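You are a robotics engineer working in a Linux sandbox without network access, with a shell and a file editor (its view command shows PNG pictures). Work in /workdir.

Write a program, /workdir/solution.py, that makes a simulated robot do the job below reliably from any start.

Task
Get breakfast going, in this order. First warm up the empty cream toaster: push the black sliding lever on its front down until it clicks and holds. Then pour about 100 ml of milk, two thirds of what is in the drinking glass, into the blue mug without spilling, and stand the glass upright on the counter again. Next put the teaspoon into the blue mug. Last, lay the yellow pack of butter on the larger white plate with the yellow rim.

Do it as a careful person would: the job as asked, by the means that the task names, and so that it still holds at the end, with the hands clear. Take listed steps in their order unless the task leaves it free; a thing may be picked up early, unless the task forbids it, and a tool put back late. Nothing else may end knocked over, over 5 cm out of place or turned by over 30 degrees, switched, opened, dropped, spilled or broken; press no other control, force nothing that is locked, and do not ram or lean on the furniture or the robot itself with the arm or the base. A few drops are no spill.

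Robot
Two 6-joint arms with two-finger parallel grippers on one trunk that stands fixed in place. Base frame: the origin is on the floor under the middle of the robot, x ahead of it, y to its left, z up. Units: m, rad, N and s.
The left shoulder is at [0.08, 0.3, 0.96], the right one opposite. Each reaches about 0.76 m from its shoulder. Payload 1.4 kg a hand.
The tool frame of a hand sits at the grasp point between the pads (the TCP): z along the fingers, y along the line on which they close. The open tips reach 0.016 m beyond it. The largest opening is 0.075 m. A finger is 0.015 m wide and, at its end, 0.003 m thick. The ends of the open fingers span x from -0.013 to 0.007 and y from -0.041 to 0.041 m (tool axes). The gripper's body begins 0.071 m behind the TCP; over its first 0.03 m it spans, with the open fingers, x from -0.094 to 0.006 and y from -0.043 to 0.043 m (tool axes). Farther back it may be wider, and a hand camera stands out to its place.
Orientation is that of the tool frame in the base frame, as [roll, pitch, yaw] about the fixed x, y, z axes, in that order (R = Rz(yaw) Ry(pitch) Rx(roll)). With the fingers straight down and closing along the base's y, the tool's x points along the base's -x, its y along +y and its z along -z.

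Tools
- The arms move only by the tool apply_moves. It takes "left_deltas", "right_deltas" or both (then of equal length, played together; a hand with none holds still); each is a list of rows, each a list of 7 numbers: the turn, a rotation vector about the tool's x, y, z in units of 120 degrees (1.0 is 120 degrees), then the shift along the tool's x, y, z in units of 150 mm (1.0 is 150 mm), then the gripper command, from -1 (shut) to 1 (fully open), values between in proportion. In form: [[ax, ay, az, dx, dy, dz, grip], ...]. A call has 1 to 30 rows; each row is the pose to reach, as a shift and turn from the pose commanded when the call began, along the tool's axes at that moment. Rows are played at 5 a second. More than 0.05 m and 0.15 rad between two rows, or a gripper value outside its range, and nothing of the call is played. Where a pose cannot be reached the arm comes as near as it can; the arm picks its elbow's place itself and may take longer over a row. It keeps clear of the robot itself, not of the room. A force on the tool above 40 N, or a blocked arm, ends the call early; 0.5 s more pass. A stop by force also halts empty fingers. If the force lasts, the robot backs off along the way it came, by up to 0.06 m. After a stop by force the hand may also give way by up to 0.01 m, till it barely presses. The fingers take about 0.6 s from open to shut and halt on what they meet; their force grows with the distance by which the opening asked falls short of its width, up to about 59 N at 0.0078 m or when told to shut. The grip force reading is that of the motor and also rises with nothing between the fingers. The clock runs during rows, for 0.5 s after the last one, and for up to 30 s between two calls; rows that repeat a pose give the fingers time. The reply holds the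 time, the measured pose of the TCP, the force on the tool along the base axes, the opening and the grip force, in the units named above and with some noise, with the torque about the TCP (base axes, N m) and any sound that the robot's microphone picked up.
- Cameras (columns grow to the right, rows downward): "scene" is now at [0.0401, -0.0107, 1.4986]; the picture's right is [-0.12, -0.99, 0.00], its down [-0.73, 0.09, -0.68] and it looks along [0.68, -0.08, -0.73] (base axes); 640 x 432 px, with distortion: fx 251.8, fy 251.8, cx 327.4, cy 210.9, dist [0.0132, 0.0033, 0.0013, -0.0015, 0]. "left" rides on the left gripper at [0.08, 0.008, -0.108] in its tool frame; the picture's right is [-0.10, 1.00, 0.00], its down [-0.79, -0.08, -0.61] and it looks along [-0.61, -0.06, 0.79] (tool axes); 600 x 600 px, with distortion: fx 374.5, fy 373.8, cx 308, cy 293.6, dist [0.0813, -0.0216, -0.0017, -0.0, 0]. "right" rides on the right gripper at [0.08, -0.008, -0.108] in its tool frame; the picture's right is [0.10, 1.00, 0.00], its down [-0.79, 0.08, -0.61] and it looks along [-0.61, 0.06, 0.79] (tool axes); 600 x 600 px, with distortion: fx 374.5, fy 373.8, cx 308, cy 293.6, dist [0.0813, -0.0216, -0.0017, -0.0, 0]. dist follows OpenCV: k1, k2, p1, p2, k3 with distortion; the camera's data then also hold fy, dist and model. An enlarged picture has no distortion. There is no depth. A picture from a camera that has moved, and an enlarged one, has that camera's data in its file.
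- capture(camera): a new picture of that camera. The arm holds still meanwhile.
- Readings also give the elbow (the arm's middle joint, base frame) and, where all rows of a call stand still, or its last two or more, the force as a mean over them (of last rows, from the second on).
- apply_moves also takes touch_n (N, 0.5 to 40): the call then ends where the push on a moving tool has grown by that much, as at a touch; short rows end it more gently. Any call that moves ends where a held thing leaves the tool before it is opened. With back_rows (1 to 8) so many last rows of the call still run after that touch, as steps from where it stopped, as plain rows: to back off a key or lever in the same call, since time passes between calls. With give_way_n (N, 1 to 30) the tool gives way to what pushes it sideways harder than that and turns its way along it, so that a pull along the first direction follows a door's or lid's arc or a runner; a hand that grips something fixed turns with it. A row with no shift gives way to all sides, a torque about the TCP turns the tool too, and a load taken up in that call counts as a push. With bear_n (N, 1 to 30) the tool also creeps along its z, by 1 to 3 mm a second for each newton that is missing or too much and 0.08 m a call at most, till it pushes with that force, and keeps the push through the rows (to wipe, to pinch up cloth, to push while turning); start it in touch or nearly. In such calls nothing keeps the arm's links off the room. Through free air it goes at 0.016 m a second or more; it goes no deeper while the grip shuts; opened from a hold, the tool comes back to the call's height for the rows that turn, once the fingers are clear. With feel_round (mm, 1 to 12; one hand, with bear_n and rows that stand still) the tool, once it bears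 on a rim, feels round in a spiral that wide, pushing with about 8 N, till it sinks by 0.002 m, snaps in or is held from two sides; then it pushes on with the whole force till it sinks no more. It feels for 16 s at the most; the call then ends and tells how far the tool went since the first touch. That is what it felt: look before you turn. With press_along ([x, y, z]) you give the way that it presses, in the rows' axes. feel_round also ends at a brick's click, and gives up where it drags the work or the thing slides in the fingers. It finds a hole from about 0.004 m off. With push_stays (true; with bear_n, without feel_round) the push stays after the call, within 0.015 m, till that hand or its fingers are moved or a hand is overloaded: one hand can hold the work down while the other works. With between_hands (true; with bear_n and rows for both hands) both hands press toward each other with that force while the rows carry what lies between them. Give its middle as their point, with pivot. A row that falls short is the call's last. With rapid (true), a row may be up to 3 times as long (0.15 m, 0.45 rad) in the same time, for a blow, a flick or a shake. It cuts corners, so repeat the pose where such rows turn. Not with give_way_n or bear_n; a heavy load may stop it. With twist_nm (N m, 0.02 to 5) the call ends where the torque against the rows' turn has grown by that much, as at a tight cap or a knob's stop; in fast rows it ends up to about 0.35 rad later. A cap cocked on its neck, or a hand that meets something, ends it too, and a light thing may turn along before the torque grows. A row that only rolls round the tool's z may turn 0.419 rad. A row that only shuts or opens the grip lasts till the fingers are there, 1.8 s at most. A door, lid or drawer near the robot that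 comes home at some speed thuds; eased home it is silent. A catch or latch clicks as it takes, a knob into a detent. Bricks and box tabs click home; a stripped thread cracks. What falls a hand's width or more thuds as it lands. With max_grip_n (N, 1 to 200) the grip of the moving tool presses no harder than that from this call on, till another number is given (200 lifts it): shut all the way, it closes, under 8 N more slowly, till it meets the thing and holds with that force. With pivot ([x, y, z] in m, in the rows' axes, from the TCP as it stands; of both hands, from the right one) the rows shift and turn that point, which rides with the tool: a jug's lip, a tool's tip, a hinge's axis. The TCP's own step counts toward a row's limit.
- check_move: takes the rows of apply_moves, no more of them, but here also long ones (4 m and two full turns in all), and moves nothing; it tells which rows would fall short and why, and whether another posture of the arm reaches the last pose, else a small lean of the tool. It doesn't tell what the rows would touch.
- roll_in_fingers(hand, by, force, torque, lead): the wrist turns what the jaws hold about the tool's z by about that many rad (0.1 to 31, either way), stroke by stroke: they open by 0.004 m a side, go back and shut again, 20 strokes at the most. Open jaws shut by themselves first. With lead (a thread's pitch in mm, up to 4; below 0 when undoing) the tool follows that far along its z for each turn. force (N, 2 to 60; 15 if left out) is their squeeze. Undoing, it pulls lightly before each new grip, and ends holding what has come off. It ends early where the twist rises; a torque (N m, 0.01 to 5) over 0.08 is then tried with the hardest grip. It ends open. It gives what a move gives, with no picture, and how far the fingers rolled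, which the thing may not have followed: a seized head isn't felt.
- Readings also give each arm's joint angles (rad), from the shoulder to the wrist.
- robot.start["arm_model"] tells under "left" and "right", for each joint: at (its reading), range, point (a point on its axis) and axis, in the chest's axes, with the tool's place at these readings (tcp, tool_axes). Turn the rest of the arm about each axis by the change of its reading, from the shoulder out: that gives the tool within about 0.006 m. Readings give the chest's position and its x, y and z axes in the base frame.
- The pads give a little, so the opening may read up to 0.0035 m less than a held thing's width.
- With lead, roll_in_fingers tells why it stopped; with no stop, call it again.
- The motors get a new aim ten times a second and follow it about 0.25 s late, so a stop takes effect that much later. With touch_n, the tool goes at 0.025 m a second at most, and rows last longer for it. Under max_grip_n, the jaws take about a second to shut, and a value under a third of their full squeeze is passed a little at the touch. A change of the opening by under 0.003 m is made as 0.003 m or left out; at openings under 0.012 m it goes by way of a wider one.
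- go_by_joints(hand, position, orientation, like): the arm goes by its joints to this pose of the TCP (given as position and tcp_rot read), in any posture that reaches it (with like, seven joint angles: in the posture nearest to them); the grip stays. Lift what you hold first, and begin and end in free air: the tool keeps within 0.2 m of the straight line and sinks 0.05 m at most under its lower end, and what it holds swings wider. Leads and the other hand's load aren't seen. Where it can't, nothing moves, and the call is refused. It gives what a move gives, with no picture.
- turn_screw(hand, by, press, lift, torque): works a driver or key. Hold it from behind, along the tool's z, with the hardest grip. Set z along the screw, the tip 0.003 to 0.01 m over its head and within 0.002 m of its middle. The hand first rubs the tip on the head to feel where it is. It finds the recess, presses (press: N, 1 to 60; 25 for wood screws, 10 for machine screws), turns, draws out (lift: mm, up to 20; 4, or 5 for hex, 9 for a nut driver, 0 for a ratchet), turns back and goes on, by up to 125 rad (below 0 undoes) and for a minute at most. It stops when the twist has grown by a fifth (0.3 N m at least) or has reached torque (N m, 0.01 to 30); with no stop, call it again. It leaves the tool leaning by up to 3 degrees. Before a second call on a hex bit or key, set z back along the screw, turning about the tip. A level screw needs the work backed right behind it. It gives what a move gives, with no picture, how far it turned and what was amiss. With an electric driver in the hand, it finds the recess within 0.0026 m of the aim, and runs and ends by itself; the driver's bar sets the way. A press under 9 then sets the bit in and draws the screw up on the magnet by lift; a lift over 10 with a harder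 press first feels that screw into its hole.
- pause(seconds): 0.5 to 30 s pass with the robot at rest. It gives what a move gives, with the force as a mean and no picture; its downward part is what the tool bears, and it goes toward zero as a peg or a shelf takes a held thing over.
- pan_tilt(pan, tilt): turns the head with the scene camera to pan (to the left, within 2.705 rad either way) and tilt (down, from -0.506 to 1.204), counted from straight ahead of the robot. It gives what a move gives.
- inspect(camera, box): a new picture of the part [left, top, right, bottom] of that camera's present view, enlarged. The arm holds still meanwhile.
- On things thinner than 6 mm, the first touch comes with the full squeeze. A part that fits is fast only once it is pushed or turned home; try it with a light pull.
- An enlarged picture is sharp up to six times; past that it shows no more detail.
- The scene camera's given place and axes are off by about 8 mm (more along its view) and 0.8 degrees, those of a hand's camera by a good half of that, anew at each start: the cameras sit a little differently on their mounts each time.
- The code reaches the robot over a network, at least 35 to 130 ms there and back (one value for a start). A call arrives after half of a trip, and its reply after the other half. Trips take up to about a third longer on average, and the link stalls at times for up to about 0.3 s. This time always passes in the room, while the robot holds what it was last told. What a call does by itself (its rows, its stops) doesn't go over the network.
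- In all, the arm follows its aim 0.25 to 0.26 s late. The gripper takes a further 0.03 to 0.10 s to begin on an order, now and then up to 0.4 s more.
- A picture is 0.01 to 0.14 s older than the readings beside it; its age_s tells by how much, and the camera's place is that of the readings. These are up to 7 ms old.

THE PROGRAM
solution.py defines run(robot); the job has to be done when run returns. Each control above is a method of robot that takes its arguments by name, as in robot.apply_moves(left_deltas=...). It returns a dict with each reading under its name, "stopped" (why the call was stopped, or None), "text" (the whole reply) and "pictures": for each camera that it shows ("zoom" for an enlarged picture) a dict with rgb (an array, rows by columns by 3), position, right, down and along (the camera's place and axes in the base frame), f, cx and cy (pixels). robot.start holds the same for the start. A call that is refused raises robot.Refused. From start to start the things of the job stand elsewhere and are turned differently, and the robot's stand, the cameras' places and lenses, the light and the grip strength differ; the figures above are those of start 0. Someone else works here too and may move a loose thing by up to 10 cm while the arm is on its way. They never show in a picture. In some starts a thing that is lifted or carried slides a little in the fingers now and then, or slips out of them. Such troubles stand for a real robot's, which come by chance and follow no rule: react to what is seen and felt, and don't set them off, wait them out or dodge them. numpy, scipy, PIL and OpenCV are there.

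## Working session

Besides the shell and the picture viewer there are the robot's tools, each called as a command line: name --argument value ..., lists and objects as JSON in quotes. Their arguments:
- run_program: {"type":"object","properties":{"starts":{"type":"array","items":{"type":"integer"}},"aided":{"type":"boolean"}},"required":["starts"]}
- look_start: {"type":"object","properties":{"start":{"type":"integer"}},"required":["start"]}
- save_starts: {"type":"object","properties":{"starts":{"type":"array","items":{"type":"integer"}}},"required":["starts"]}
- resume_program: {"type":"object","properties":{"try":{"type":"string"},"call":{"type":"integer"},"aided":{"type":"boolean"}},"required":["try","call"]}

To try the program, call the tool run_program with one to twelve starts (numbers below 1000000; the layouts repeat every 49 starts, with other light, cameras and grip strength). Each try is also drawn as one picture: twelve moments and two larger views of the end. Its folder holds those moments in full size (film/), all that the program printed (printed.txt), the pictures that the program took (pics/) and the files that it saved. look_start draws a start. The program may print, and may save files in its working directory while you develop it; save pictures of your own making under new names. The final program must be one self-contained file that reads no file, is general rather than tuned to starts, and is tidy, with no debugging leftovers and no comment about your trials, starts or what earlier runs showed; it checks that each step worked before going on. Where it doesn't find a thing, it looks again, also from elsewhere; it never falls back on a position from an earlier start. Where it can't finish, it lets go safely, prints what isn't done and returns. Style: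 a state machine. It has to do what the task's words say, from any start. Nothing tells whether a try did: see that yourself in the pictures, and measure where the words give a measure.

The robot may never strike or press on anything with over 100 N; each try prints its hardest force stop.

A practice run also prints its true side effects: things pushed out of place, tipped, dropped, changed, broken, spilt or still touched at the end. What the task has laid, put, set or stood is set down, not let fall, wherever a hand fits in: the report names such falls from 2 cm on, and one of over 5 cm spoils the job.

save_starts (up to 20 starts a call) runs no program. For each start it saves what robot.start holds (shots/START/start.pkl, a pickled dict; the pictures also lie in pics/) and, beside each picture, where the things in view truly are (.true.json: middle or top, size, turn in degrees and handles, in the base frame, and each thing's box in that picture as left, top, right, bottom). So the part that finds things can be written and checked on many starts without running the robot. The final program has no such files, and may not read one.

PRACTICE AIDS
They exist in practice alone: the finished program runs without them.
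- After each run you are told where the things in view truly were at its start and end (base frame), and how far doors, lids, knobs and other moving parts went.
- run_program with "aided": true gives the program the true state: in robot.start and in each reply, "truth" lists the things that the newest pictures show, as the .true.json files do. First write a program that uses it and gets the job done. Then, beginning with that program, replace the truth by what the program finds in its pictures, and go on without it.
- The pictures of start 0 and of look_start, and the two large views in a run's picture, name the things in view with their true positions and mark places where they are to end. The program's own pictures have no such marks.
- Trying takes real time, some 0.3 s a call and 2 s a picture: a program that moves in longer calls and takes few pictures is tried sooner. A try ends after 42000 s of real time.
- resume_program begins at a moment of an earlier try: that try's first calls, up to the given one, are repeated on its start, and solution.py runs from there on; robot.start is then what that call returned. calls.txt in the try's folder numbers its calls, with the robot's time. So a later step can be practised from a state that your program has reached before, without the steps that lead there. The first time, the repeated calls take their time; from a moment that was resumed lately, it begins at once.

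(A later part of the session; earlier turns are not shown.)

```bash
cd /workdir; cat src/60_plans.py
```

```text
# ---------------------------------------------------------------- plans
def backed(T, distance):
    """The poses drawn back along their fingers."""
    return T @ pose((0, 0, -distance))


def cheapest(cost, what):
    if not np.isfinite(cost).any():
        raise Trouble(f"there is no way to {what}")
    return int(np.argmin(cost))


def risk(arm, stages, room, opening, wanted, least, load=None):
    """For rows of poses: the cost of coming near the room or the end of the reach, without limit where they won't do."""
    slack = np.minimum.reduce([arm.kinematics.slack(T) for T in stages])
    cost, able = np.full(len(slack), np.inf), np.flatnonzero(slack > 0.006)
    for T in stages:
        if len(able):
            clear = arm.gap(T[able], room, opening, load)
            cost[able] = np.maximum(np.where(np.isinf(cost[able]), 0, cost[able]), np.maximum(1 - clear / wanted, 0) ** 2)
            cost[able[clear < least]] = np.inf
            able = able[clear >= least]
    return cost + 0.5 * np.clip(1 - slack / 0.025, 0, 1) ** 2


def plan_press(arm, toaster, room):
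    """The pose of the shut hand whose fingertips rest on the raised lever."""
    swings, dips = combinations(degrees(-20, 20, 5), degrees(15, 45, 2.5))
    R = tool_axes(bearing(-toaster[:3, 0]) + swings, dips)
    poses = pose(carry(toaster, (0.012, 0, LEVER_TOP)) - R @ TIP, R)
    stages = [shifted(poses, height * UP) for height in (0.012, -LEVER_TRAVEL)]
    cost = risk(arm, stages, room.without("toaster", "lever"), 0, 0.03, 0.005)
    return poses[cheapest(cost + 0.5 * np.abs(swings) + np.abs(dips - 0.6), "reach the lever")]


def glass_contents():
    """Even cells of the glass's inside, in the frame of its foot, and their volumes in ml."""
    x, y, h = combinations(np.linspace(-1, 1, 41), np.linspace(-1, 1, 41), np.arange(0.0005, GLASS_HEIGHT - GLASS_FLOOR, 0.001))
    bore, inside = BORE + BORE_TAPER * h, np.hypot(x, y) <= 1
    return np.column_stack([x * bore, y * bore, h + GLASS_FLOOR])[inside], 1e3 * (0.05 * bore[inside]) ** 2


def milk_volume(depth):
    return 1e6 * np.pi * depth * (BORE ** 2 + BORE * BORE_TAPER * depth + (BORE_TAPER * depth) ** 2 / 3)


def tilt_keeping(volume):
    """The tilt at which so many ml stand level with the glass's lip."""
    cells, volumes = glass_contents()
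    tilts, lip = degrees(0, 90, 2), np.array([BORE + BORE_TAPER * (GLASS_HEIGHT - GLASS_FLOOR), 0, GLASS_HEIGHT])
    kept = [volumes[(cells - lip) @ (-np.sin(tilt), 0, np.cos(tilt)) < 0].sum() for tilt in tilts]
    return np.interp(-volume, -np.array(kept), tilts)


def glass_balls():
    rings = [circle(GLASS_RADIUS, height, 12) for height in (0, GLASS_HEIGHT)]
    return np.vstack([balls(rings, 0), balls(np.outer([0.034, 0.055, 0.076], UP), GLASS_RADIUS)])


def pouring(mug, toward, spin, tilt, brim):
    """The glass's frame, spun about its axis and tilted toward a bearing, with its lip over the mug from the tilt `brim` on."""
    toward, spin = np.broadcast_arrays(toward, spin)
    early = np.clip(brim - 0.1, 0.5, 1.1)
    height = np.interp(tilt, [0, early, early + 0.35], [0.055, (0.029 + 0.011 / np.cos(early)) / np.tan(early), 0.024])
    ahead = min(-0.012, height * np.tan(tilt) - MUG_RADIUS - 0.011 / np.cos(tilt))
    R = turn(np.multiply.outer(toward, UP)) @ turn([0, tilt, 0])
    lip = mug + ahead * heading(toward) + (MUG_HEIGHT + height) * UP
    return pose(lip - R @ (GLASS_RADIUS, 0, GLASS_HEIGHT), R @ turn(np.multiply.outer(spin, UP)))


def plan_pour(arm, grasp, start, mug, room, brim, last):
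    """The bearing to pour toward, the glass's spin and their cost, for a hand at `grasp` in the glass's frame that comes from `start`."""
    toward, aside = combinations(degrees(-180, 170, 10), np.concatenate([degrees(-100, -30, 10), degrees(30, 100, 10)]))
    spin = aside - bearing(grasp[:3, 2])
    glasses = [pouring(mug, toward, spin, tilt, brim) for tilt in (last + 0.05, brim, brim / 2, 0)]
    stream = turned(mug, lambda r, h: beyond(r - 0.018, h - MUG_HEIGHT - 0.025))
    cost = risk(arm, [glass @ grasp for glass in glasses], Room(room, stream=stream), 2 * GLASS_RADIUS, 0.025, 0.006)
    able = np.flatnonzero(np.isfinite(cost))
    for glass in glasses if len(able) else []:
        cost[able] += np.where(gap(glass[able], glass_balls(), room) > 0.007, 0, np.inf)
        cost[able] += np.maximum(1 - gap(glass[able], glass_balls(), room.without("mug", "counter")) / 0.03, 0) ** 2
    cost += 0.1 * np.abs(wrap(toward + aside - bearing(start[:3, 2]))) + 0.7 * np.linalg.norm((glasses[-1] @ grasp - start)[:, :3, 3], axis=1)
    best = np.argmin(cost)
    return toward[best], spin[best], cost[best]


def plan_glass_grasp(arm, foot, mug, room, brim, last):
    """The hand's pose round the glass, chosen so that it can also pour."""
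    options, swings = [], degrees(-80, 80, 5)
    for height, dip in zip(*combinations([0.055, 0.067], degrees(22, 46, 6))):
        R = tool_axes(bearing(foot - arm.kinematics.base) + swings, dip)
        poses = pose(foot + height * UP - 0.002 * R[..., 2], R)
        stages = [poses, backed(poses, 0.03), backed(poses, 0.06), shifted(poses, 0.03 * UP)]
        cost = risk(arm, stages, room, OPEN, 0.02, 0.004) + 0.2 * np.abs(swings)
        best = np.argmin(cost)
        if np.isfinite(cost[best]):
            pour = plan_pour(arm, shifted(poses[best], -foot), poses[best], mug, room, brim, last)[2]
            options.append((cost[best] + pour + 0.5 * dip + 4 * height, poses[best]))
    return options[cheapest(np.array([cost for cost, _ in options]), "take the glass and pour")][1]


def pinches(frame, pitches, leans, skews):
    """Tool axes that close across a lying thing's length: pitched along it, leaning across it and skewed to it."""
    pitch, lean, skew, flip = combinations(pitches, leans, skews, [0, np.pi])
    about = lambda axis, angle: turn(np.outer(angle, np.eye(3)[axis]))
    return frame[:3, :3] @ about(2, skew) @ about(0, lean) @ about(1, pitch) @ about(2, flip) @ tool_axes(0, np.pi / 2), pitch, lean, skew


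def lowered(R, point, opening, floor):
    """Poses whose fingertips are just over the floor's height, with their pads round a point."""
    ends = np.vstack([finger_points(opening, side)[::9] for side in (-1, 1)])
    poses = pose(point - R @ (-0.002, 0, 0.008), R)
    poses[:, :3, 3] += R[..., 2] * ((floor - carry(poses, ends)[..., 2].min(1)) / np.minimum(R[:, 2, 2], -0.1))[:, None]
    return poses


def plan_spoon_grasp(arm, spoon, room):
    """The hand's pose round the neck of the lying spoon, and its cost."""
    R, pitch, lean, skew = pinches(spoon, degrees(-55, 55, 5), degrees(-30, 30, 5), degrees(-20, 20, 10))
    poses = lowered(R, carry(spoon, (0, 0, 0.01)), PINCH, spoon[2, 3] + 0.0015)
    cost = 0.3 * pitch ** 2 + 3 * lean ** 2 + 3 * skew ** 2
    room = Room(room, counter=lambda p: p[..., 2] - COUNTER + 0.015).without("spoon", *["plate"] * bool(spoon[2, 3] > COUNTER))
    cost += risk(arm, [poses, backed(poses, 0.025)], room, PINCH, 0.015, 0.002) + risk(arm, [backed(poses, 0.05)], room, OPEN, 0.015, 0.002)
    best = np.argmin(cost)
    return poses[best], cost[best]


def spoon_balls():
    along = np.linspace(-0.066, 0.02, 8)
    handle = np.column_stack([along, np.zeros(8), np.interp(along, SPOON_HANDLE[:, 0], SPOON_HANDLE[:, 1])])
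    return np.vstack([balls(handle, 0.002), balls([[x, y, 0.008] for x in (0.038, 0.06) for y in (-0.005, 0.005)], 0.008)])


def plan_dip(arm, spoon, mug, room):
    """For a spoon with this frame in the hand: the hand's poses over the mug and with the bowl at its floor, and their cost."""
    swings, dips, rolls = combinations(degrees(-60, 60, 15), degrees(15, 80, 5), degrees(-100, 100, 20))
    R = tool_axes(bearing(mug - arm.kinematics.base) + swings, dips, rolls)
    axis = R @ spoon[:3, 0]
    steep = np.arcsin(-axis[:, 2])
    tips = mug + (MUG_FLOOR + 0.006) * UP + axis * (1, 1, 0) * 0.03 / np.maximum(-axis[:, 2:], 0.5)
    inside, over = (pose(tip - R @ carry(spoon, SPOON_TIP), R) for tip in (tips, mug + (MUG_HEIGHT + 0.02) * UP))
    cost = np.where(steep > 0.93, 2 * (steep - 1.08) ** 2 + 0.2 * np.abs(swings) + 0.2 * np.abs(rolls), np.inf)
    able = np.flatnonzero(steep > 0.93)
    cost[able] += risk(arm, [inside[able], over[able], backed(inside[able], 0.04)], room, PINCH, 0.02, 0.004)
    best = np.argmin(cost)
    return over[best], inside[best], cost[best]


def spoon_holds(along, angles):
    """Frames of the spoon in a hand that holds its faces at a place along it, the bowl so far turned from the fingers toward the camera."""
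    middle = (along, 0, np.interp(along, SPOON_HANDLE[:, 0], SPOON_HANDLE[:, 1]))
    lengthwise = [np.array([[0, side, 0], [0, 0, side], [1, 0, 0]]) for side in (1, -1)]
    return [pose((-0.002, 0, 0.003), turn([0, angle, 0]) @ R) @ pose(-np.array(middle)) for angle in angles for R in lengthwise]


def sight_of_stone(arm, poses, counter_map):
    """The share of the hand camera's view that shows the stone from near enough to locate it."""
    rays = np.column_stack(combinations(np.linspace(-0.7, 0.7, 7), np.linspace(-0.7, -0.1, 5), [1.0]))
    cameras = poses @ arm.mount
    rays = unit(rays) @ np.swapaxes(cameras[:, :3, :3], 1, 2)
    spots = cameras[:, None, :3, 3] + rays * (COUNTER - cameras[:, None, 2:3, 3]) / np.minimum(rays[..., 2:], -0.01)
    cells = (spots[..., 1::-1] - counter_map.grid.low[::-1]) / counter_map.grid.cell
    return (sample(counter_map.stony.astype(np.float32), cells) * (rays[..., 2] < -0.22)).mean(1)


def plan_pass(giver, taker, holds, plate, room, counter_map):
    """The giver's pose, and the spoon's frame in the taker's hand, for handing the spoon over low above the plate."""
    swings, dips, rolls = combinations(degrees(-50, 70, 10), degrees(0, 70, 10), degrees(-110, 110, 10))
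    R = tool_axes(bearing(plate - taker.kinematics.base) - np.sign(taker.kinematics.base[1]) * swings, dips, rolls)
    own, options = giver.solid(giver.pose, 0), []
    for hold, price in holds:
        relative = giver.load.frame @ inverse(hold)
        apart = gap(giver.pose @ np.array([backed(relative, back) for back in (0, 0.025, 0.05)]), hand_balls(2 * PINCH), Room(hand=own)).min()
        if apart < 0.003:
            continue
        for back, side, height in zip(*combinations([0.02, 0.06, 0.1], [-0.04, 0, 0.04], [0.07, 0.1, 0.13])):
            takes = pose(plate + (-back, side, height) - R @ hold[:3, 3], R)
            gives = takes @ inverse(relative)
            able = np.flatnonzero((taker.kinematics.slack(takes) > 0.015) & (giver.kinematics.slack(gives) > 0.015))
            cost = price + 3 * (back + abs(side)) + 4 * height + max(1 - apart / 0.012, 0) + 0.15 * np.abs(swings[able])
            options += [(value, gives[k], takes[k], hold) for value, k in zip(cost, able)]
    if not options:
        raise Trouble("the hands cannot meet")
    cost, gives, takes, holds = (np.array(column) for column in zip(*options))
    for arm, poses in ((giver, gives), (taker, takes)):
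        cost += np.maximum(1 - sight_of_stone(arm, poses, counter_map) / 0.3, 0)
    for batch in np.array_split(np.argsort(cost), len(cost) // 300 + 1):
        total = cost[batch] + risk(giver, [gives[batch], backed(gives[batch], 0.04)], room, PINCH, 0.025, 0.01, giver.load)
        total += risk(taker, [takes[batch], backed(takes[batch], 0.05)], room, 2 * PINCH, 0.025, 0.01)
        if np.isfinite(total).any():
            return gives[batch[total.argmin()]], holds[batch[total.argmin()]]
    raise Trouble("the hands have no room to meet")


def butter_balls():
    return balls(np.column_stack(combinations(np.linspace(-0.5, 0.5, 5), np.linspace(-0.5, 0.5, 3), [0, 1])) * BUTTER, 0)


def plan_laying(arm, butter, plate, room):
    """For butter with this frame in the hand: the hand's pose that lays it on the plate, and its cost."""
    yaw, short, tilt = combinations(degrees(-180, 170, 10), [0, 0.015, 0.03], degrees(0, 18, 6))
    away = heading(bearing(plate - arm.kinematics.base))
    frames = pose(plate - np.outer(short, away), turn(np.outer(tilt, np.cross(away, UP))) @ turn(np.outer(yaw, UP)))
    frames[:, 2, 3] -= gap(frames, butter_balls(), Room(plate=room["plate"]))
    poses = frames @ inverse(butter)
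    lenient = Room(room, plate=lambda p: room["plate"](p) + 0.015, counter=lambda p: room["counter"](p) + 0.01)
    cost = risk(arm, [poses, shifted(poses, 0.025 * UP), backed(poses, 0.04)], lenient, OPEN, 0.02, 0.008)
    cost += 12 * short + 8 * tilt ** 2 + 0.1 * np.abs(wrap(bearing(poses[:, :3, 2]) - bearing(away)))
    best = np.argmin(cost)
    return poses[best], cost[best]


def plan_butter_grasp(arm, butter, plate, room):
    """The hand's pose round the lying butter from which it can also lay it on the plate, and its cost."""
    R, pitch, lean, skew = pinches(butter, degrees(-55, 55, 5), degrees(-20, 20, 4), degrees(-12, 12, 6))
    poses = lowered(R, carry(butter, (0, 0, 0.02)), OPEN, butter[2, 3] + 0.006)
    corners = carry(inverse(poses) @ butter, np.column_stack(combinations(np.linspace(-0.05, 0.05, 21), [-0.031, 0.031], np.linspace(0, 0.04, 9))))
    near = (corners[..., 2] < 0.018) & (corners[..., 0] < 0.01) & (corners[..., 0] > 0.66 * corners[..., 2] - 0.023)
    low, high = np.where(near, corners[..., 1], 1).min(1), np.where(near, corners[..., 1], -1).max(1)
    poses[:, :3, 3] += R[..., 1] * ((low + high) / 2)[:, None]
    play = (OPEN - high + low) / 2
    cost = np.where((play > 0.002) & (play < 0.01), 0.3 * pitch ** 2 + 200 * (0.0065 - play) + 2 * lean ** 2, np.inf)
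    room = room.without("butter")
    lenient = Room(room, counter=lambda p: room["counter"](p) + 0.015).without("spoon", *["plate"] * bool(butter[2, 3] > COUNTER))
    able = np.flatnonzero(np.isfinite(cost))
    cost[able] += risk(arm, [poses[able], backed(poses[able], 0.04), shifted(poses[able], 0.03 * UP)], lenient, OPEN, 0.018, 0.003)
    best = (None, np.inf)
    for k in np.argsort(cost)[:150]:
        if cost[k] < best[1]:
            total = cost[k] + plan_laying(arm, inverse(poses[k]) @ butter, plate, room)[1]
            best = min(best, (poses[k], total), key=lambda option: option[1])
    return best


def plan_rest(arm, room, counter_map):
    """The hand's pose that sets its load down where it came from, or as near to that as there is room."""
    load = arm.load
    x, y, yaw = combinations(np.linspace(0, 0.08, 5), np.linspace(-0.08, 0.08, 9), degrees(-40, 40, 20))
    frames = pose(load.home[:3, 3] + np.column_stack([x, y, 0 * x]), turn(np.outer(yaw, UP)) @ load.home[:3, :3])
    poses, away = frames @ inverse(load.frame), np.hypot(x, y)
    room = room.without("counter", *["plate"] * bool(load.home[2, 3] > COUNTER + 0.002))
    cost = risk(arm, [poses, backed(poses, 0.05)], room, OPEN, 0.012, 0.0) + 20 * away + np.abs(yaw)
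    cost[(gap(frames, load.shape, room) < 0) | ((away > 0) & ~counter_map.bare(frames[:, :3, 3]))] = np.inf
    return poses[cheapest(cost, f"set the {load.name} down")]
```

```bash
cd /workdir; cat src/70_job.py
```

```text
# ---------------------------------------------------------------- the job
def moved(first, second):
    """How far a thing's ends have gone between two of its frames."""
    step = between(first, second)
    return np.linalg.norm(step[:3]) + 0.06 * np.linalg.norm(step[3:])


class Job:
    """A state machine: each state is a method that returns the next one."""

    STRIP = [on_counter((0.58, y), 0.03) for y in (0.27, -0.03, -0.36, -0.62)]
    THINGS = dict(plate=0.0, toaster=0.2, mug=-0.35, glass=-0.25, butter=0.3, spoon=0.2)  # where along the counter the search begins
    TRIES = 6

    def __init__(self, robot):
        self.robot = robot
        self.arms = self.left, self.right = Arm(robot, "left"), Arm(robot, "right")
        self.head, self.head_error, self.map = None, np.zeros(6), None
        self.at, self.room = {}, Room(counter=lambda p: p[..., 2] - COUNTER)
        self.handles, self.depth, self.keep = [], None, None
        self.steps = [("look over the counter", self.surveyed, self.survey),
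                      ("push the toaster's lever down", self.toaster_is_on, self.press_lever),
                      ("pour the milk and stand the glass on the counter", self.milk_is_poured, self.take_glass),
                      ("put the teaspoon into the mug", self.spoon_is_in, self.take_spoon),
                      ("lay the butter on the plate", self.butter_is_on, self.take_butter)]
        self.tries = self.troubles = 0

    def run(self):
        state = self.next_step
        while state:
            try:
                state = state()
            except (Trouble, self.robot.Refused) as trouble:
                print(f"{state.__name__}: {trouble}")
                self.troubles += 1
                state = self.recover if self.troubles < 2 * self.TRIES else self.give_up

    # ------------------------------------------------------------ seeing
    def place(self, name):
        return self.at[name][:3, 3]

    def zoom(self, point, half=0.25):
        """The head's enlarged view of so many metres to either side of a point, without what the arms hide."""
        (column, row), width = self.head.project(point), half / self.head.pixel_size(point)
        box = np.clip([column - width, row - 0.675 * width, column + width, row + 0.675 * width], 0, self.head.free.shape[::-1] * 2)
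        view = View(self.robot.inspect(camera="scene", box=[int(edge) for edge in box])["pictures"]["zoom"])
        view.T = nudged(view.T, self.head_error)
        view.hide(self.left.parts() + self.right.parts(), 8)
        return view

    def note(self, name, frame):
        if name == "butter" and name in self.at and frame[:3, 0] @ self.at[name][:3, 0] < 0:
            frame = frame @ pose(R=turn(np.pi * UP))
        self.at[name], foot = frame, frame[:3, 3]
        self.room[name] = {"plate": lambda: plate_solid(foot), "toaster": lambda: toaster_solid(frame),
                           "mug": lambda: mug_solid(foot, self.handles), "glass": lambda: glass_solid(foot),
                           "butter": lambda: butter_solid(frame), "spoon": lambda: spoon_solid(frame)}[name]()

    def lift_at(self, point):
        """The height of what a thing lies on there."""
        return PLATE_FLOOR if "plate" in self.at and np.hypot(*(point - self.place("plate"))[:2]) < 0.1 else 0.0

    def find(self, name, view, near, reach):
        """The frame of a thing that the view shows, or None."""
        if name == "toaster":
            return find_toaster(view)
        if name == "plate":
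            found = find_plate(view)
            return None if found is None else pose(found)
        if name == "mug":
            found = find_mug(view, [near])
            if found:
                known = name in self.at and np.linalg.norm(found[0] - self.place(name)) < 0.008
                both = np.intersect1d(self.handles, found[1]) if known else []
                self.handles = both if len(both) else found[1]
            return found and pose(found[0])
        if name == "glass":
            found = find_glass(view, [(near, self.depth)] if self.depth else [])
            self.depth = found[1] if found else self.depth
            return found and pose(found[0])
        search = (lambda lift: find_butter(view, lift)) if name == "butter" else (lambda lift: find_spoon(view, near, reach, lift))
        found = search(self.lift_at(near))
        if found and self.lift_at(found[0][:3, 3]) != self.lift_at(near):
            found = search(self.lift_at(found[0][:3, 3]))
        if name == "spoon" and found[1] < (0.22 if reach < 0.05 and moved(self.at[name], found[0]) < 0.012 else 0.4):
            return None
        return found and found[0]

    def spot(self, name, view, near=None, reach=0.12):
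        """Looks for a thing in a view and notes its place; tells whether it was found."""
        frame = self.find(name, view, self.place(name) if near is None else near, reach)
        if frame is not None:
            self.note(name, frame)
        return frame is not None

    def glance(self, name):
        return self.spot(name, self.zoom(self.place(name) + 0.03 * UP, 0.16))

    def seek(self, name):
        """Finds a thing: from the head at its last place and along the counter, then from the hands."""
        if name in self.at and self.glance(name):
            return
        points = [on_counter((x, y)) for x in (0.54, 0.68) for y in np.arange(0.36, -0.7, -0.16)]
        points.sort(key=lambda point: np.linalg.norm(point - (self.place(name) if name in self.at else on_counter((0.55, self.THINGS[name])))))
        if any(self.spot(name, self.zoom(point + 0.03 * UP, 0.16), point) for point in points):
            return
        for point in points[:6]:
            arm = self.left if point[1] > -0.1 else self.right
            arm.travel(arm.vantage(point, self.room, 1.0, 0.3), self.room)
            found = self.spot(name, arm.look(self.map), point, 0.15)
            self.park(arm)
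            if found:
                return
        raise Trouble(f"the {name} is not to be seen")

    # ------------------------------------------------------------ moves that the steps share
    def around(self, arm):
        """The room with the other hand in it."""
        other = self.right if arm is self.left else self.left
        return Room(self.room, hand=other.solid(other.pose, other.opening))

    def parked(self, arm):
        side = np.sign(arm.kinematics.base[1])
        return pose((0.24, 0.52 * side, 1.0), tool_axes(0.9 * side, 1.3))

    def park(self, arm):
        if np.linalg.norm((self.parked(arm) - arm.pose)[:3, 3]) > 0.04:
            arm.travel(self.parked(arm), self.around(arm))

    def ready(self, arm):
        """Calibrates a hand's camera with the fingertips in front of the plate."""
        arm.grip(OPEN)
        for far, swing in ((0.25, 0), (0.23, 0.3), (0.27, -0.3)):
            if not arm.calibrated:
                arm.travel(arm.vantage(self.place("plate") + PLATE_FLOOR * UP, self.room, 1.2, far, 0.1, swing), self.room)
                arm.calibrate(arm.look(self.map))

    def approach(self, arm, name, grasp, backs):
        """Brings the open hand round a thing, looking at it again on the way."""
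        planned = self.at[name]
        goal = lambda back: backed(self.at[name] @ inverse(planned) @ grasp, back)
        arm.travel(goal(backs[0]), self.room)
        for back in backs[1:] + backs[-1:]:
            if not self.spot(name, arm.look(self.map), reach=0.03) or moved(planned, self.at[name]) > 0.015:
                raise Trouble(f"the {name} is no longer where it was")
            arm.go(goal(back), arm.STEADY) if np.linalg.norm(between(arm.pose, goal(back))[:3]) > 0.02 else arm.settle(goal(back), 0.0015)
        arm.proceed([goal(backs[-1]), goal(0)], arm.SLOW)
        arm.look(self.map)
        arm.settle(goal(0), 0.003)

    def hold(self, arm, name, shape, weight):
        """Notes that the shut hand holds a thing."""
        arm.look(self.map)
        arm.load = Load(name, inverse(arm.pose) @ self.at[name], self.at[name], shape, weight)
        self.room.pop(name)

    def set_down(self, arm, goal):
        """Lowers the load till it stands, lets go and draws the hand back."""
        load, above = arm.load, shifted(goal, 0.012 * UP)
        arm.go(above, arm.SLOW)
        arm.look(self.map)
        arm.settle(above, 0.003)
        low = shifted(goal, -0.003 * UP)
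        arm.glide([nudged(arm.command(low), between(arm.command(above), arm.aim)), arm.error.read(low)], arm.SLOW)
        for _ in range(3):
            arm.look(self.map)
            if arm.pose[2, 3] < goal[2, 3] + 0.003:
                break
            arm.glide([shifted(arm.aim, (low - arm.pose)[2, 3] * UP)], arm.SLOW)
        self.note(load.name, lying([*(frame := arm.pose @ load.frame)[:2, 3], bearing(frame[:3, 0]) * (load.name != "glass")], self.lift_at(frame[:3, 3])))
        self.let_go(arm, PINCH if load.name == "spoon" else OPEN)

    def let_go(self, arm, opening):
        arm.load = None
        arm.grip(opening)
        arm.glide([backed(arm.aim, 0.055)], arm.SLOW)

    # ------------------------------------------------------------ states
    def next_step(self):
        """Goes on with the first step that is not seen to be done."""
        while self.steps:
            _, done, begin = self.steps[0]
            if not done():
                self.tries += 1
                return begin if self.tries <= self.TRIES else self.give_up
            self.steps.pop(0)
            self.tries = self.troubles = 0
        return None

    def recover(self):
        """Sets down what is held, and parks the arms."""
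        for arm in self.arms:
            if arm.load and arm.load.name != "spoon" and arm.opening < 0.03:
                self.at[arm.load.name], arm.load = pose(on_counter(arm.pose[:2, 3])), None
            if arm.load:
                goal = plan_rest(arm, self.room, self.map)
                arm.travel(shifted(goal, 0.025 * UP), self.around(arm), arm.STEADY, level=True)
                self.set_down(arm, goal)
        for arm in self.arms:
            self.park(arm)
        return self.next_step

    def give_up(self):
        for words, _, _ in self.steps:
            print("Not done:", words)
        return None

    def surveyed(self):
        return all(name in self.at for name in self.THINGS)

    def survey(self):
        if self.head is None:
            for arm in self.arms:
                arm.follow([shifted(arm.pose, (-0.1, 0, 0.015)), self.parked(arm)], arm.FAST)
            self.robot.pan_tilt(pan=0.0, tilt=0.82)
            self.head = View(self.robot.capture(camera="scene")["pictures"]["scene"])
        self.head_error = np.zeros(6)
        tiles = [self.zoom(point) for point in self.STRIP]
        for tile in tiles[1:2] + tiles:
            if (plate := find_plate(tile)) is not None:
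                self.head_error = seat_head(tile, plate)
                break
        for tile in tiles:
            tile.T = nudged(tile.T, self.head_error)
        self.map = CounterMap(tiles)
        nearest = {name: np.abs(np.array(self.STRIP)[:, 1] - y).argmin() for name, y in self.THINGS.items()}
        missing = [name for name, k in nearest.items() if name == "spoon" or not self.spot(name, tiles[k], self.STRIP[k])]
        self.room["clutter"] = self.room.without("clutter").clutter(self.map)
        for name in missing:
            self.seek(name)
            self.room["clutter"] = self.room.without("clutter").clutter(self.map)
        return self.next_step

    def toaster_is_on(self):
        view = self.zoom(carry(self.at["toaster"], (0, 0, 0.1)), 0.18)
        if not self.spot("toaster", view):
            self.seek("toaster")
        drop = lever_drop(view, self.at["toaster"]) or 0.0
        self.room["lever"] = union(lever_solid(self.at["toaster"], 0), lever_solid(self.at["toaster"], drop))
        return drop > LEVER_TRAVEL - 0.015

    def press_lever(self):
        arm, toaster = self.left, self.at["toaster"]
        self.ready(arm)
        arm.grip(0)
        print("empty", arm.opening, end=" ")
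        touch, out = plan_press(arm, toaster, self.room), 0.05 * toaster[:3, 0]
        arm.travel(shifted(touch, out + 0.005 * UP), self.room)
        arm.look(self.map)
        arm.go(shifted(touch, 0.012 * UP), arm.STEADY)
        arm.look(self.map)
        arm.settle(shifted(touch, 0.01 * UP), 0.002)
        sunk, firm = lambda: (touch - arm.pose)[2, 3], 0
        for _ in range(24):
            before = sunk()
            miss = between(arm.pose, shifted(touch, -min(before + 0.025, LEVER_TRAVEL + 0.015) * UP))
            reply = arm.play([nudged(arm.aim, share * miss) for share in (0.25, 0.5, 0.75, 1, 1)], touching=True)
            print("%.0f/%.0f" % (1000 * sunk(), arm.force[2]), end=" ")
            firm += sunk() > LEVER_TRAVEL - 0.01 and sunk() - before < 0.002
            if firm > 2 * self.tries - 1 or reply["stopped"] or arm.force[2] > 32 or sunk() > LEVER_TRAVEL + 0.015:
                break
        arm.go(shifted(touch, (0.012 - sunk()) * UP), arm.STEADY)
        arm.go(shifted(arm.pose, out + 0.01 * UP), arm.STEADY)
        self.park(arm)
        return self.next_step

    def milk_is_poured(self):
        self.seek("glass")
        return self.keep is not None and milk_volume(self.depth) < self.keep + 20

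    def tilts(self):
        """The glass's tilt when the milk comes to its lip, and when enough has left it."""
        return tilt_keeping(milk_volume(self.depth)), tilt_keeping(self.keep) + 0.023

    def weigh_glass(self):
        """Sees how the glass sits in the fingers and how much milk it holds."""
        arm = self.right
        found = refit_glass(arm.look(self.map), arm.pose @ arm.load.frame, arm.pose[:3, 1], self.depth)
        print(found and "g%.0f/%.0fml/%.2f" % (1000 * moved(arm.pose @ arm.load.frame, found[0]), milk_volume(found[1]), found[2]), end=" ")
        if found is None:
            raise Trouble("the glass is not as expected in the fingers")
        arm.load.frame, self.depth = inverse(arm.pose) @ found[0], found[1]
        arm.load.weight = 1.8 + 0.01 * milk_volume(self.depth)

    def take_glass(self):
        arm = self.right
        self.ready(arm)
        self.glance("mug")
        self.keep = self.keep or 2 * milk_volume(self.depth) / 3 - 50
        grasp = plan_glass_grasp(arm, self.place("glass"), self.place("mug"), self.room.without("glass"), *self.tilts())
        self.approach(arm, "glass", grasp, (0.11, 0.055))
        arm.grip(0, max_grip_n=45)
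        if abs(arm.opening - 2 * GLASS_RADIUS) > 0.006:
            self.let_go(arm, OPEN)
            raise Trouble("the fingers missed the glass")
        self.hold(arm, "glass", glass_balls(), 0)
        self.weigh_glass()
        arm.go(shifted(arm.pose, 0.02 * UP), arm.SLOW)
        return self.pour_milk

    def pour_milk(self):
        arm, glass = self.right, self.right.load
        self.weigh_glass()
        self.glance("mug")
        mug, (brim, last) = self.place("mug"), self.tilts()
        toward, spin, cost = plan_pour(arm, inverse(glass.frame), arm.pose, mug, self.room, brim, last)
        if not np.isfinite(cost):
            raise Trouble("there is no way to pour")
        at = lambda tilt: pouring(mug, toward, spin, tilt, brim) @ inverse(glass.frame)
        arm.travel(at(0), self.room, arm.STEADY, level=True)
        self.weigh_glass()
        seen = self.glance("mug")
        print("mug", seen, "%.0f" % (1000 * np.linalg.norm(self.place("mug") - mug)), end=" ")
        if np.linalg.norm(self.place("mug") - mug) > 0.006:
            return self.pour_milk
        poised = brim - 0.12
        arm.follow([at(tilt) for tilt in np.linspace(0, poised, 12)], arm.STEADY)
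        arm.look(self.map)
        arm.settle(at(poised), 0.003)
        offset, aims = between(arm.command(at(poised)), arm.aim), []
        for tilt in np.linspace(poised, last, 8)[1:]:
            glass.weight = 1.8 + 0.01 * np.interp(tilt, (brim, last), (milk_volume(self.depth), self.keep))
            aims.append(nudged(arm.command(at(tilt)), offset))
        arm.glide(aims, 0.01)
        arm.look(self.map)
        print("last", np.round(1000 * between(at(last), arm.pose)[:3]), "%.1f/%.1f" % (np.degrees(np.arccos((arm.pose @ glass.frame)[2, 2])), np.degrees(last)), end=" ")
        self.zoom(mug + 0.08 * UP, 0.15)
        arm.note(self.robot.pause(seconds=1.5))
        arm.proceed([at(tilt) for tilt in np.linspace(last, 0, 16)], 0.022)
        self.depth *= self.keep / milk_volume(self.depth)
        self.weigh_glass()
        return self.pour_milk if milk_volume(self.depth) > self.keep + 12 else self.stand_glass

    def stand_glass(self):
        arm = self.right
        arm.travel(shifted(plan_rest(arm, self.room, self.map), 0.02 * UP), self.room, arm.STEADY, level=True)
        self.weigh_glass()
        self.set_down(arm, plan_rest(arm, self.room, self.map))
        self.park(arm)
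        return self.next_step

    def spoon_is_in(self):
        self.seek("mug")
        if "spoon" not in self.at:
            return True
        self.seek("spoon")
        return False

    def take_spoon(self):
        arm = self.left
        self.ready(arm)
        grasp, cost = plan_spoon_grasp(arm, self.at["spoon"], self.room)
        if not np.isfinite(cost):
            raise Trouble("there is no way to take the spoon")
        arm.grip(PINCH)
        self.approach(arm, "spoon", grasp, (0.1, 0.045))
        arm.grip(0, max_grip_n=40)
        print("spoon", arm.opening, end=" ")
        self.hold(arm, "spoon", spoon_balls(), 0.2)
        arm.go(shifted(arm.pose, 0.035 * UP), arm.SLOW)
        arm.look(self.map)
        return self.pass_spoon

    def pass_spoon(self):
        giver, taker = self.arms
        self.ready(taker)
        holds = [(hold, plan_dip(taker, hold, self.place("mug"), self.room)[2]) for hold in spoon_holds(-0.05, degrees(0, 45, 15))]
        give, hold = plan_pass(giver, taker, [pair for pair in holds if np.isfinite(pair[1])], self.place("plate"), self.room, self.map)
        giver.travel(give, self.around(giver))
        giver.look(self.map)
        self.zoom((giver.pose @ giver.load.frame)[:3, 3], 0.15)
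        take = giver.pose @ giver.load.frame @ inverse(hold)
        taker.grip(2 * PINCH)
        taker.travel(backed(take, 0.05), Room(self.around(taker), spoon=spoon_solid(take @ hold)))
        taker.look(self.map)
        taker.settle(backed(take, 0.05), 0.0015)
        taker.proceed([backed(take, 0.05), take], taker.SLOW)
        taker.look(self.map)
        taker.settle(take, 0.002)
        self.zoom(take[:3, 3], 0.15)
        giver.look(self.map)
        taker.grip(0, max_grip_n=40)
        print("pass", taker.opening, end=" ")
        taker.look(self.map)
        taker.load = Load("spoon", inverse(taker.pose) @ take @ hold, take @ hold, spoon_balls(), 0.2)
        self.let_go(giver, PINCH)
        taker.look(self.map)
        giver.look(self.map)
        self.zoom(take[:3, 3], 0.15)
        self.park(giver)
        return self.put_spoon

    def put_spoon(self):
        arm = self.right
        self.glance("mug")
        over, inside, cost = plan_dip(arm, arm.load.frame, self.place("mug"), self.room)
        if not np.isfinite(cost):
            raise Trouble("there is no way to the mug")
        arm.travel(over, self.room)
        arm.look(self.map)
        self.zoom(self.place("mug") + 0.08 * UP, 0.15)
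        arm.settle(over, 0.003)
        arm.proceed([over, inside], arm.SLOW)
        arm.look(self.map)
        self.zoom(self.place("mug") + 0.08 * UP, 0.15)
        self.let_go(arm, PINCH)
        arm.look(self.map)
        del self.at["spoon"]
        self.park(arm)
        return self.next_step

    def butter_is_on(self):
        self.seek("plate")
        self.seek("butter")
        return np.linalg.norm((self.place("butter") - self.place("plate"))[:2]) < 0.05

    def take_butter(self):
        arm = self.left
        self.ready(arm)
        grasp, cost = plan_butter_grasp(arm, self.at["butter"], self.place("plate"), self.room)
        if grasp is None:
            raise Trouble("there is no way to take the butter")
        self.approach(arm, "butter", grasp, (0.11, 0.05))
        arm.grip(0, max_grip_n=5)
        print("butter", arm.opening, end=" ")
        if abs(arm.opening - BUTTER[1]) > 0.007:
            self.let_go(arm, OPEN)
            raise Trouble("the fingers missed the butter")
        self.hold(arm, "butter", butter_balls(), 2.45)
        arm.go(shifted(arm.pose, 0.025 * UP), arm.SLOW)
        arm.look(self.map)
        return self.lay_butter

    def lay_butter(self):
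        arm = self.left
        self.glance("plate")
        goal, cost = plan_laying(arm, arm.load.frame, self.place("plate"), self.room)
        if not np.isfinite(cost):
            raise Trouble("there is no way to the plate")
        arm.travel(shifted(goal, 0.025 * UP), self.room, arm.STEADY, level=True)
        arm.look(self.map)
        self.set_down(arm, goal)
        self.park(arm)
        return self.next_step


def run(robot):
    Job(robot).run()
```

```bash
cd /workdir; for f in dev/x_rec.py dev/lib.py dev/world.py dev/build.py dev/ls.py dev/see.py dev/mix.py dev/after.py dev/moves.py /tmp/t10.py; do echo "#### $f"; cat $f; done; ls runs; ls shots | head -80
```

```text
#### dev/x_rec.py


import pickle as _pk, traceback as _tb
np.set_printoptions(precision=4, suppress=True, linewidth=200)
_LOG = []
class _Rec:
    def __init__(s, robot): s._r = robot; s.start = robot.start; s.Refused = robot.Refused; s.n = 0; s.truth = None
    def __getattr__(s, name):
        f = getattr(s._r, name)
        def call(**kw):
            r = f(**kw); s.n += 1
            s.truth = r.get('truth') or s.truth
            if r.get('stopped'): print('  [%d stopped: %s]' % (s.n, r['stopped']))
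            for line in r['text'].splitlines():
                if 'sound' in line.lower() or 'heard' in line.lower(): print('  [%d %s]' % (s.n, line))
            return r
        return call
def _keep(cls, name, cam):
    f = getattr(cls, name)
    def g(self, *a, **k):
        v = f(self, *a, **k)
        e = dict(cam=cam(self), view=v, n=self.robot.n, truth=self.robot.truth, by=_tb.extract_stack()[-2].name)
        if cls is Arm: e.update(pose=self.pose, read=self.read, mount=self.mount, opening=self.opening)
        _LOG.append(e)
        return v
    setattr(cls, name, g)
_keep(Arm, 'look', lambda s: s.side); _keep(Job, 'zoom', lambda s: 'zoom')
_run = run
def run(robot):
    try: _run(_Rec(robot))
    except Exception: _tb.print_exc(file=__import__('sys').stdout)
    for e in _LOG:
        v = e.pop('view'); e.update(rgb=v.rgb, K=v.K, T=v.T, free=np.packbits(v.free), located=getattr(v, 'located', None))
    _pk.dump(_LOG, open('log.pkl', 'wb'))
#### dev/lib.py
import glob, pickle, sys, time
sys.path.insert(0, '/workdir/dev')
from tile import tile
for _f in sorted(glob.glob('/workdir/src/*.py')):
    exec(compile(open(_f).read(), _f, 'exec'))
np.set_printoptions(precision=4, suppress=True, linewidth=200)
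def load(run): return pickle.load(open(f'/workdir/runs/{run}/log.pkl', 'rb'))
def truth_of(tr, name):
    c = [t for t in tr or [] if t['name'] == name]
    return max(c, key=lambda t: t['centre'][1]) if c else None
def read_pose(r, side): return pose(r[side + '_position'], Rotation.from_euler('xyz', r[side + '_tcp_rot']).as_matrix())
def bgr(v): return v.rgb[:, :, ::-1].copy()
def dots(im, px, col=(255, 0, 255), r=1):
    for p in np.reshape(px, (-1, 2)):
        if np.abs(p).max() < 5000: cv2.circle(im, (int(round(p[0] * 8)), int(round(p[1] * 8))), r * 8 if r else 3, col, -1, cv2.LINE_AA, 3)
    return im
def prepared():
    D = pickle.load(open('/tmp/prep.pkl', 'rb'))
    for s, d in D.items():
        for w in d['views']:
            v = View(w['pic']); v.T = w['T']
            if w['cam'] in ('left', 'right'): v.free[420:] = False
            w['view'] = v
    return D
def views(run):
    import os
    if not os.path.isdir('/workdir/runs/'+run): run=os.path.basename(sorted(glob.glob('/workdir/runs/*_start'+run))[-1])
    L=load(run)
    for e in L:
        v=View.__new__(View); v.rgb,v.K,v.T,v.located=e['rgb'],e['K'],e['T'],e['located']
        v.free=np.unpackbits(e['free'])[:v.rgb.shape[0]*v.rgb.shape[1]].reshape(v.rgb.shape[:2])>0
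        v.grey=cv2.cvtColor(v.rgb,cv2.COLOR_RGB2GRAY).astype(np.float32); e['view']=v
    return L
#### dev/world.py
import sys; sys.path.insert(0,'/workdir/dev')
from lib import *
from layouts import layout
import types
def world(s):
    D=layout(s); st=pickle.load(open(f'/workdir/shots/{s}/start.pkl','rb')); rb=types.SimpleNamespace(start=st)
    top=lambda n: max(D[n],key=lambda t:t['centre'][1])
    off={0:np.zeros(3)}; 
    plate=on_counter(top('plate')['centre']); m=top('enamel mug'); yaw=np.radians(m['yaw']); mug=on_counter(m['centre'])-0.0195*heading(yaw)
    glass=on_counter(top('drinking glass')['centre']); b=top('butter pack'); sp=top('teaspoon')
    k=plate-on_counter((0.58,-0.02)) if s!=8 else np.zeros(3)
    toaster=lying([0.657+k[0],0.1875+k[1],np.radians(186)])
    butter=lying([*b['centre'][:2],np.radians(b['yaw'])]); spoon=lying([*sp['centre'][:2],np.radians(sp['yaw'])])
    cyl=lambda c,R,H: turned(np.array(c)+k[:2],lambda r,h: beyond(r-R,h-H))
    room=Room(counter=lambda p:p[...,2]-COUNTER,plate=plate_solid(plate),toaster=toaster_solid(toaster),lever=lever_solid(toaster,LEVER_TRAVEL),mug=mug_solid(mug,[yaw]),glass=glass_solid(glass),butter=butter_solid(butter),spoon=spoon_solid(spoon),
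      clutter=union(cyl((0.814,-0.136),0.1,0.22),cyl((0.74,-0.5),0.095,0.3),cyl((0.555,-0.63),0.05,0.08)))
    return types.SimpleNamespace(left=Arm(rb,'left'),right=Arm(rb,'right'),room=room,plate=plate,mug=mug,glass=glass,toaster=toaster,butter=butter,spoon=spoon)
if __name__=='__main__':
  vol=milk_volume(0.055); brim,last=tilt_keeping(vol),tilt_keeping(vol/3); print(vol,np.degrees([brim,last]))
  for s in range(40):
    w=world(s); t0=time.time(); o=[]
    T=plan_press(w.left,w.toaster,w.room); o.append('press dip %.0f'%np.degrees(np.arcsin(-T[2,2])))
    try:
        room=w.room.without('glass'); G=plan_glass_grasp(w.right,w.glass,w.mug,room,brim,last); g=shifted(G,-w.glass)
        tw,sp,c=plan_pour(w.right,g,w.mug,room,brim,last)
        o.append('grasp az %.0f dip %.0f h %.3f gap %.3f | toward %.0f aside %.0f cost %.2f'%(np.degrees(bearing(G[:3,2])),np.degrees(np.arcsin(-G[2,2])),g[2,3],w.right.gap(G,room,OPEN),np.degrees(tw),np.degrees(wrap(sp+bearing(g[:3,2]))),c))
    except Trouble as e: o.append(str(e))
    print(s,*o,'%.1fs'%(time.time()-t0))
#### dev/build.py
"""build.py [extra files]: src/*.py (+ extras) -> solution.py"""
import glob,sys
parts=[open(f).read() for f in sorted(glob.glob('/workdir/src/*.py'))+sys.argv[1:]]
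text=''.join(parts)
compile(text,'solution.py','exec')
open('/workdir/solution.py','w').write(text)
print(len(text.splitlines()),'lines')
#### dev/ls.py
from lib import *
L=views(sys.argv[1]); o=[]
for i,e in enumerate(L):
    k=e['cam'][0]+':'+e['by']+('!' if e['located'] is False else '')
    if o and o[-1][1]==k: continue
    o.append((i,k))
print(' '.join('%d=%s'%x for x in o),len(L))
#### dev/see.py
"""see.py run|start cols scale [indices]: montage of a recorded run's views -> /tmp/a.png (hand views turned upright)"""
from lib import *
L=views(sys.argv[1]); idx=eval(sys.argv[4]) if len(sys.argv)>4 else range(len(L))
idx=[i for i in idx if -len(L)<=i<len(L)]
ims=[bgr(L[i]['view']) if L[i]['cam']=='zoom' else bgr(L[i]['view'])[:470][::-1,::-1].copy() for i in idx]
tile('/tmp/a.png',int(sys.argv[2]),float(sys.argv[3]),ims,['%d c%d %s %s'%(i,L[i]['n'],L[i]['by'],{True:'',False:'LOST',None:''}[L[i]['located']]) for i in idx]); print(len(L),'views')
#### dev/mix.py
"""mix.py cols scale start:idx,idx ... -> /tmp/a.png"""
from lib import *
ims=[];names=[]
for a in sys.argv[3:]:
    s,idx=a.split(':'); L=views(s)
    for i in eval('['+idx+']'):
        e=L[i]; ims.append(bgr(e['view']) if e['cam']=='zoom' else bgr(e['view'])[:470][::-1,::-1].copy()); names.append('%s:%d %s %s'%(s[-8:],i,e['by'],'LOST' if e['located'] is False else ''))
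tile('/tmp/a.png',int(sys.argv[1]),float(sys.argv[2]),ims,names)
#### dev/after.py
"""after.py starts: the mug zoom at the pour and after it"""
from lib import *
ims=[];names=[]
for s in sys.argv[1:]:
    L=views(s); k=[i for i,e in enumerate(L) if e['by']=='pour_milk' and e['cam']=='zoom']
    j=[i for i,e in enumerate(L) if e['by']=='set_down'][0]; z=[i for i,e in enumerate(L) if i>j and e['cam']=='zoom'][:2]
    for i in k[:1]+z[1:]: ims.append(bgr(L[i]['view'])); names.append('%s:%d'%(s,i))
tile('/tmp/a.png',4,0.62,ims,names)
#### dev/moves.py
"""moves.py starts: where things truly were along a run (aided), when that changed"""
from lib import *
for s in sys.argv[1:]:
    L=views(s); o=[]
    for n in ('teaspoon','butter pack','drinking glass','enamel mug','plate'):
        last=None; k=0
        for i,e in enumerate(L):
            t=truth_of(e['truth'],n)
            if t is None or (n=='enamel mug' and abs(t['yaw']-160)<.6 and t['centre'][1]<-0.55) or (n=='plate' and t['centre'][1]<-0.3): continue
            c=np.array(t['centre'])
            if last is not None and np.linalg.norm(c-last)>0.004 and abs(c[2]-z0)<0.003 and abs(last[2]-z0)<0.003: o.append('%s@%d:%s %s'%(n[:6],i,e['by'],np.round(1000*(c-last))[:2]))
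            if last is None: z0=c[2]
            last=c
    print(s,*o)
#### /tmp/t10.py
import sys; sys.path.insert(0,'/workdir/dev')
from world import *
L=views('0'); M=CounterMap([e['view'] for e in L[:4]])
ang=lambda T:'az %.0f dip %.0f'%(np.degrees(bearing(T[:3,2])),np.degrees(np.arcsin(-T[2,2])))
for s in range(40):
    w=world(s); t0=time.time(); o=[]; w.room['glass']=glass_solid(w.glass)
    G,c=plan_spoon_grasp(w.left,w.spoon,w.room); f=inverse(G)@w.spoon
    o.append('S %s lean %.0f c %.2f'%(ang(G),np.degrees(np.arcsin(abs(G[2,1]))),c))
    room=w.room.without('spoon')
    w.left.load=Load('spoon',f,spoon_balls(),0.2,(0,0,0))
    holds=[(h,plan_dip(w.right,h,w.mug,room)[2]) for h in spoon_holds(-0.05,degrees(0,45,15))]
    try:
        g,h=plan_pass(w.left,w.right,[x for x in holds if np.isfinite(x[1])],w.plate,room,M); t=g@f@inverse(h)
        over,ins,c=plan_dip(w.right,h,w.mug,room)
        o.append('| give %s take %s at %s th %.0f see %.1f %.1f | dip %s c %.2f'%(ang(g),ang(t),((g@f)[:3,3]-w.plate).round(2),np.degrees(np.arcsin(h[0,0])),sight_of_stone(w.left,g[None],M)[0],sight_of_stone(w.right,t[None],M)[0],ang(ins),c))
    except Trouble as e: o.append(str(e))
    t1=time.time(); w.left.load=None
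    B,c=plan_butter_grasp(w.left,w.butter,w.plate,room)
    if B is None: o.append('| B none')
    else:
        P,c2=plan_laying(w.left,inverse(B)@w.butter,w.plate,room.without('butter')); F=P@inverse(B)@w.butter
        o.append('| B %s lean %.0f c %.1f lay off %.0f tilt %.0f'%(ang(B),np.degrees(np.arcsin(abs(B[2,1]))),c,1000*np.hypot(*(F[:2,3]-w.plate[:2])),np.degrees(np.arccos(min(1,F[2,2])))))
    print(s,*o,'%.1f+%.1fs'%(t1-t0,time.time()-t1))
003_start0
004_start0
005_start1
006_start0
006_start1
006_start4
007_start51
007_start52
007_start54
007_start56
007_start62
007_start63
007_start73
007_start74
008_start49
009_start0
010_start0
011_start0
012_start1
012_start10
012_start2
012_start4
012_start5
012_start51
012_start6
012_start7
0
1
10
11
12
13
14
15
16
17
18
19
2
20
21
22
23
24
25
26
27
28
29
3
30
31
32
33
34
35
36
37
38
39
4
5
6
7
8
9
```

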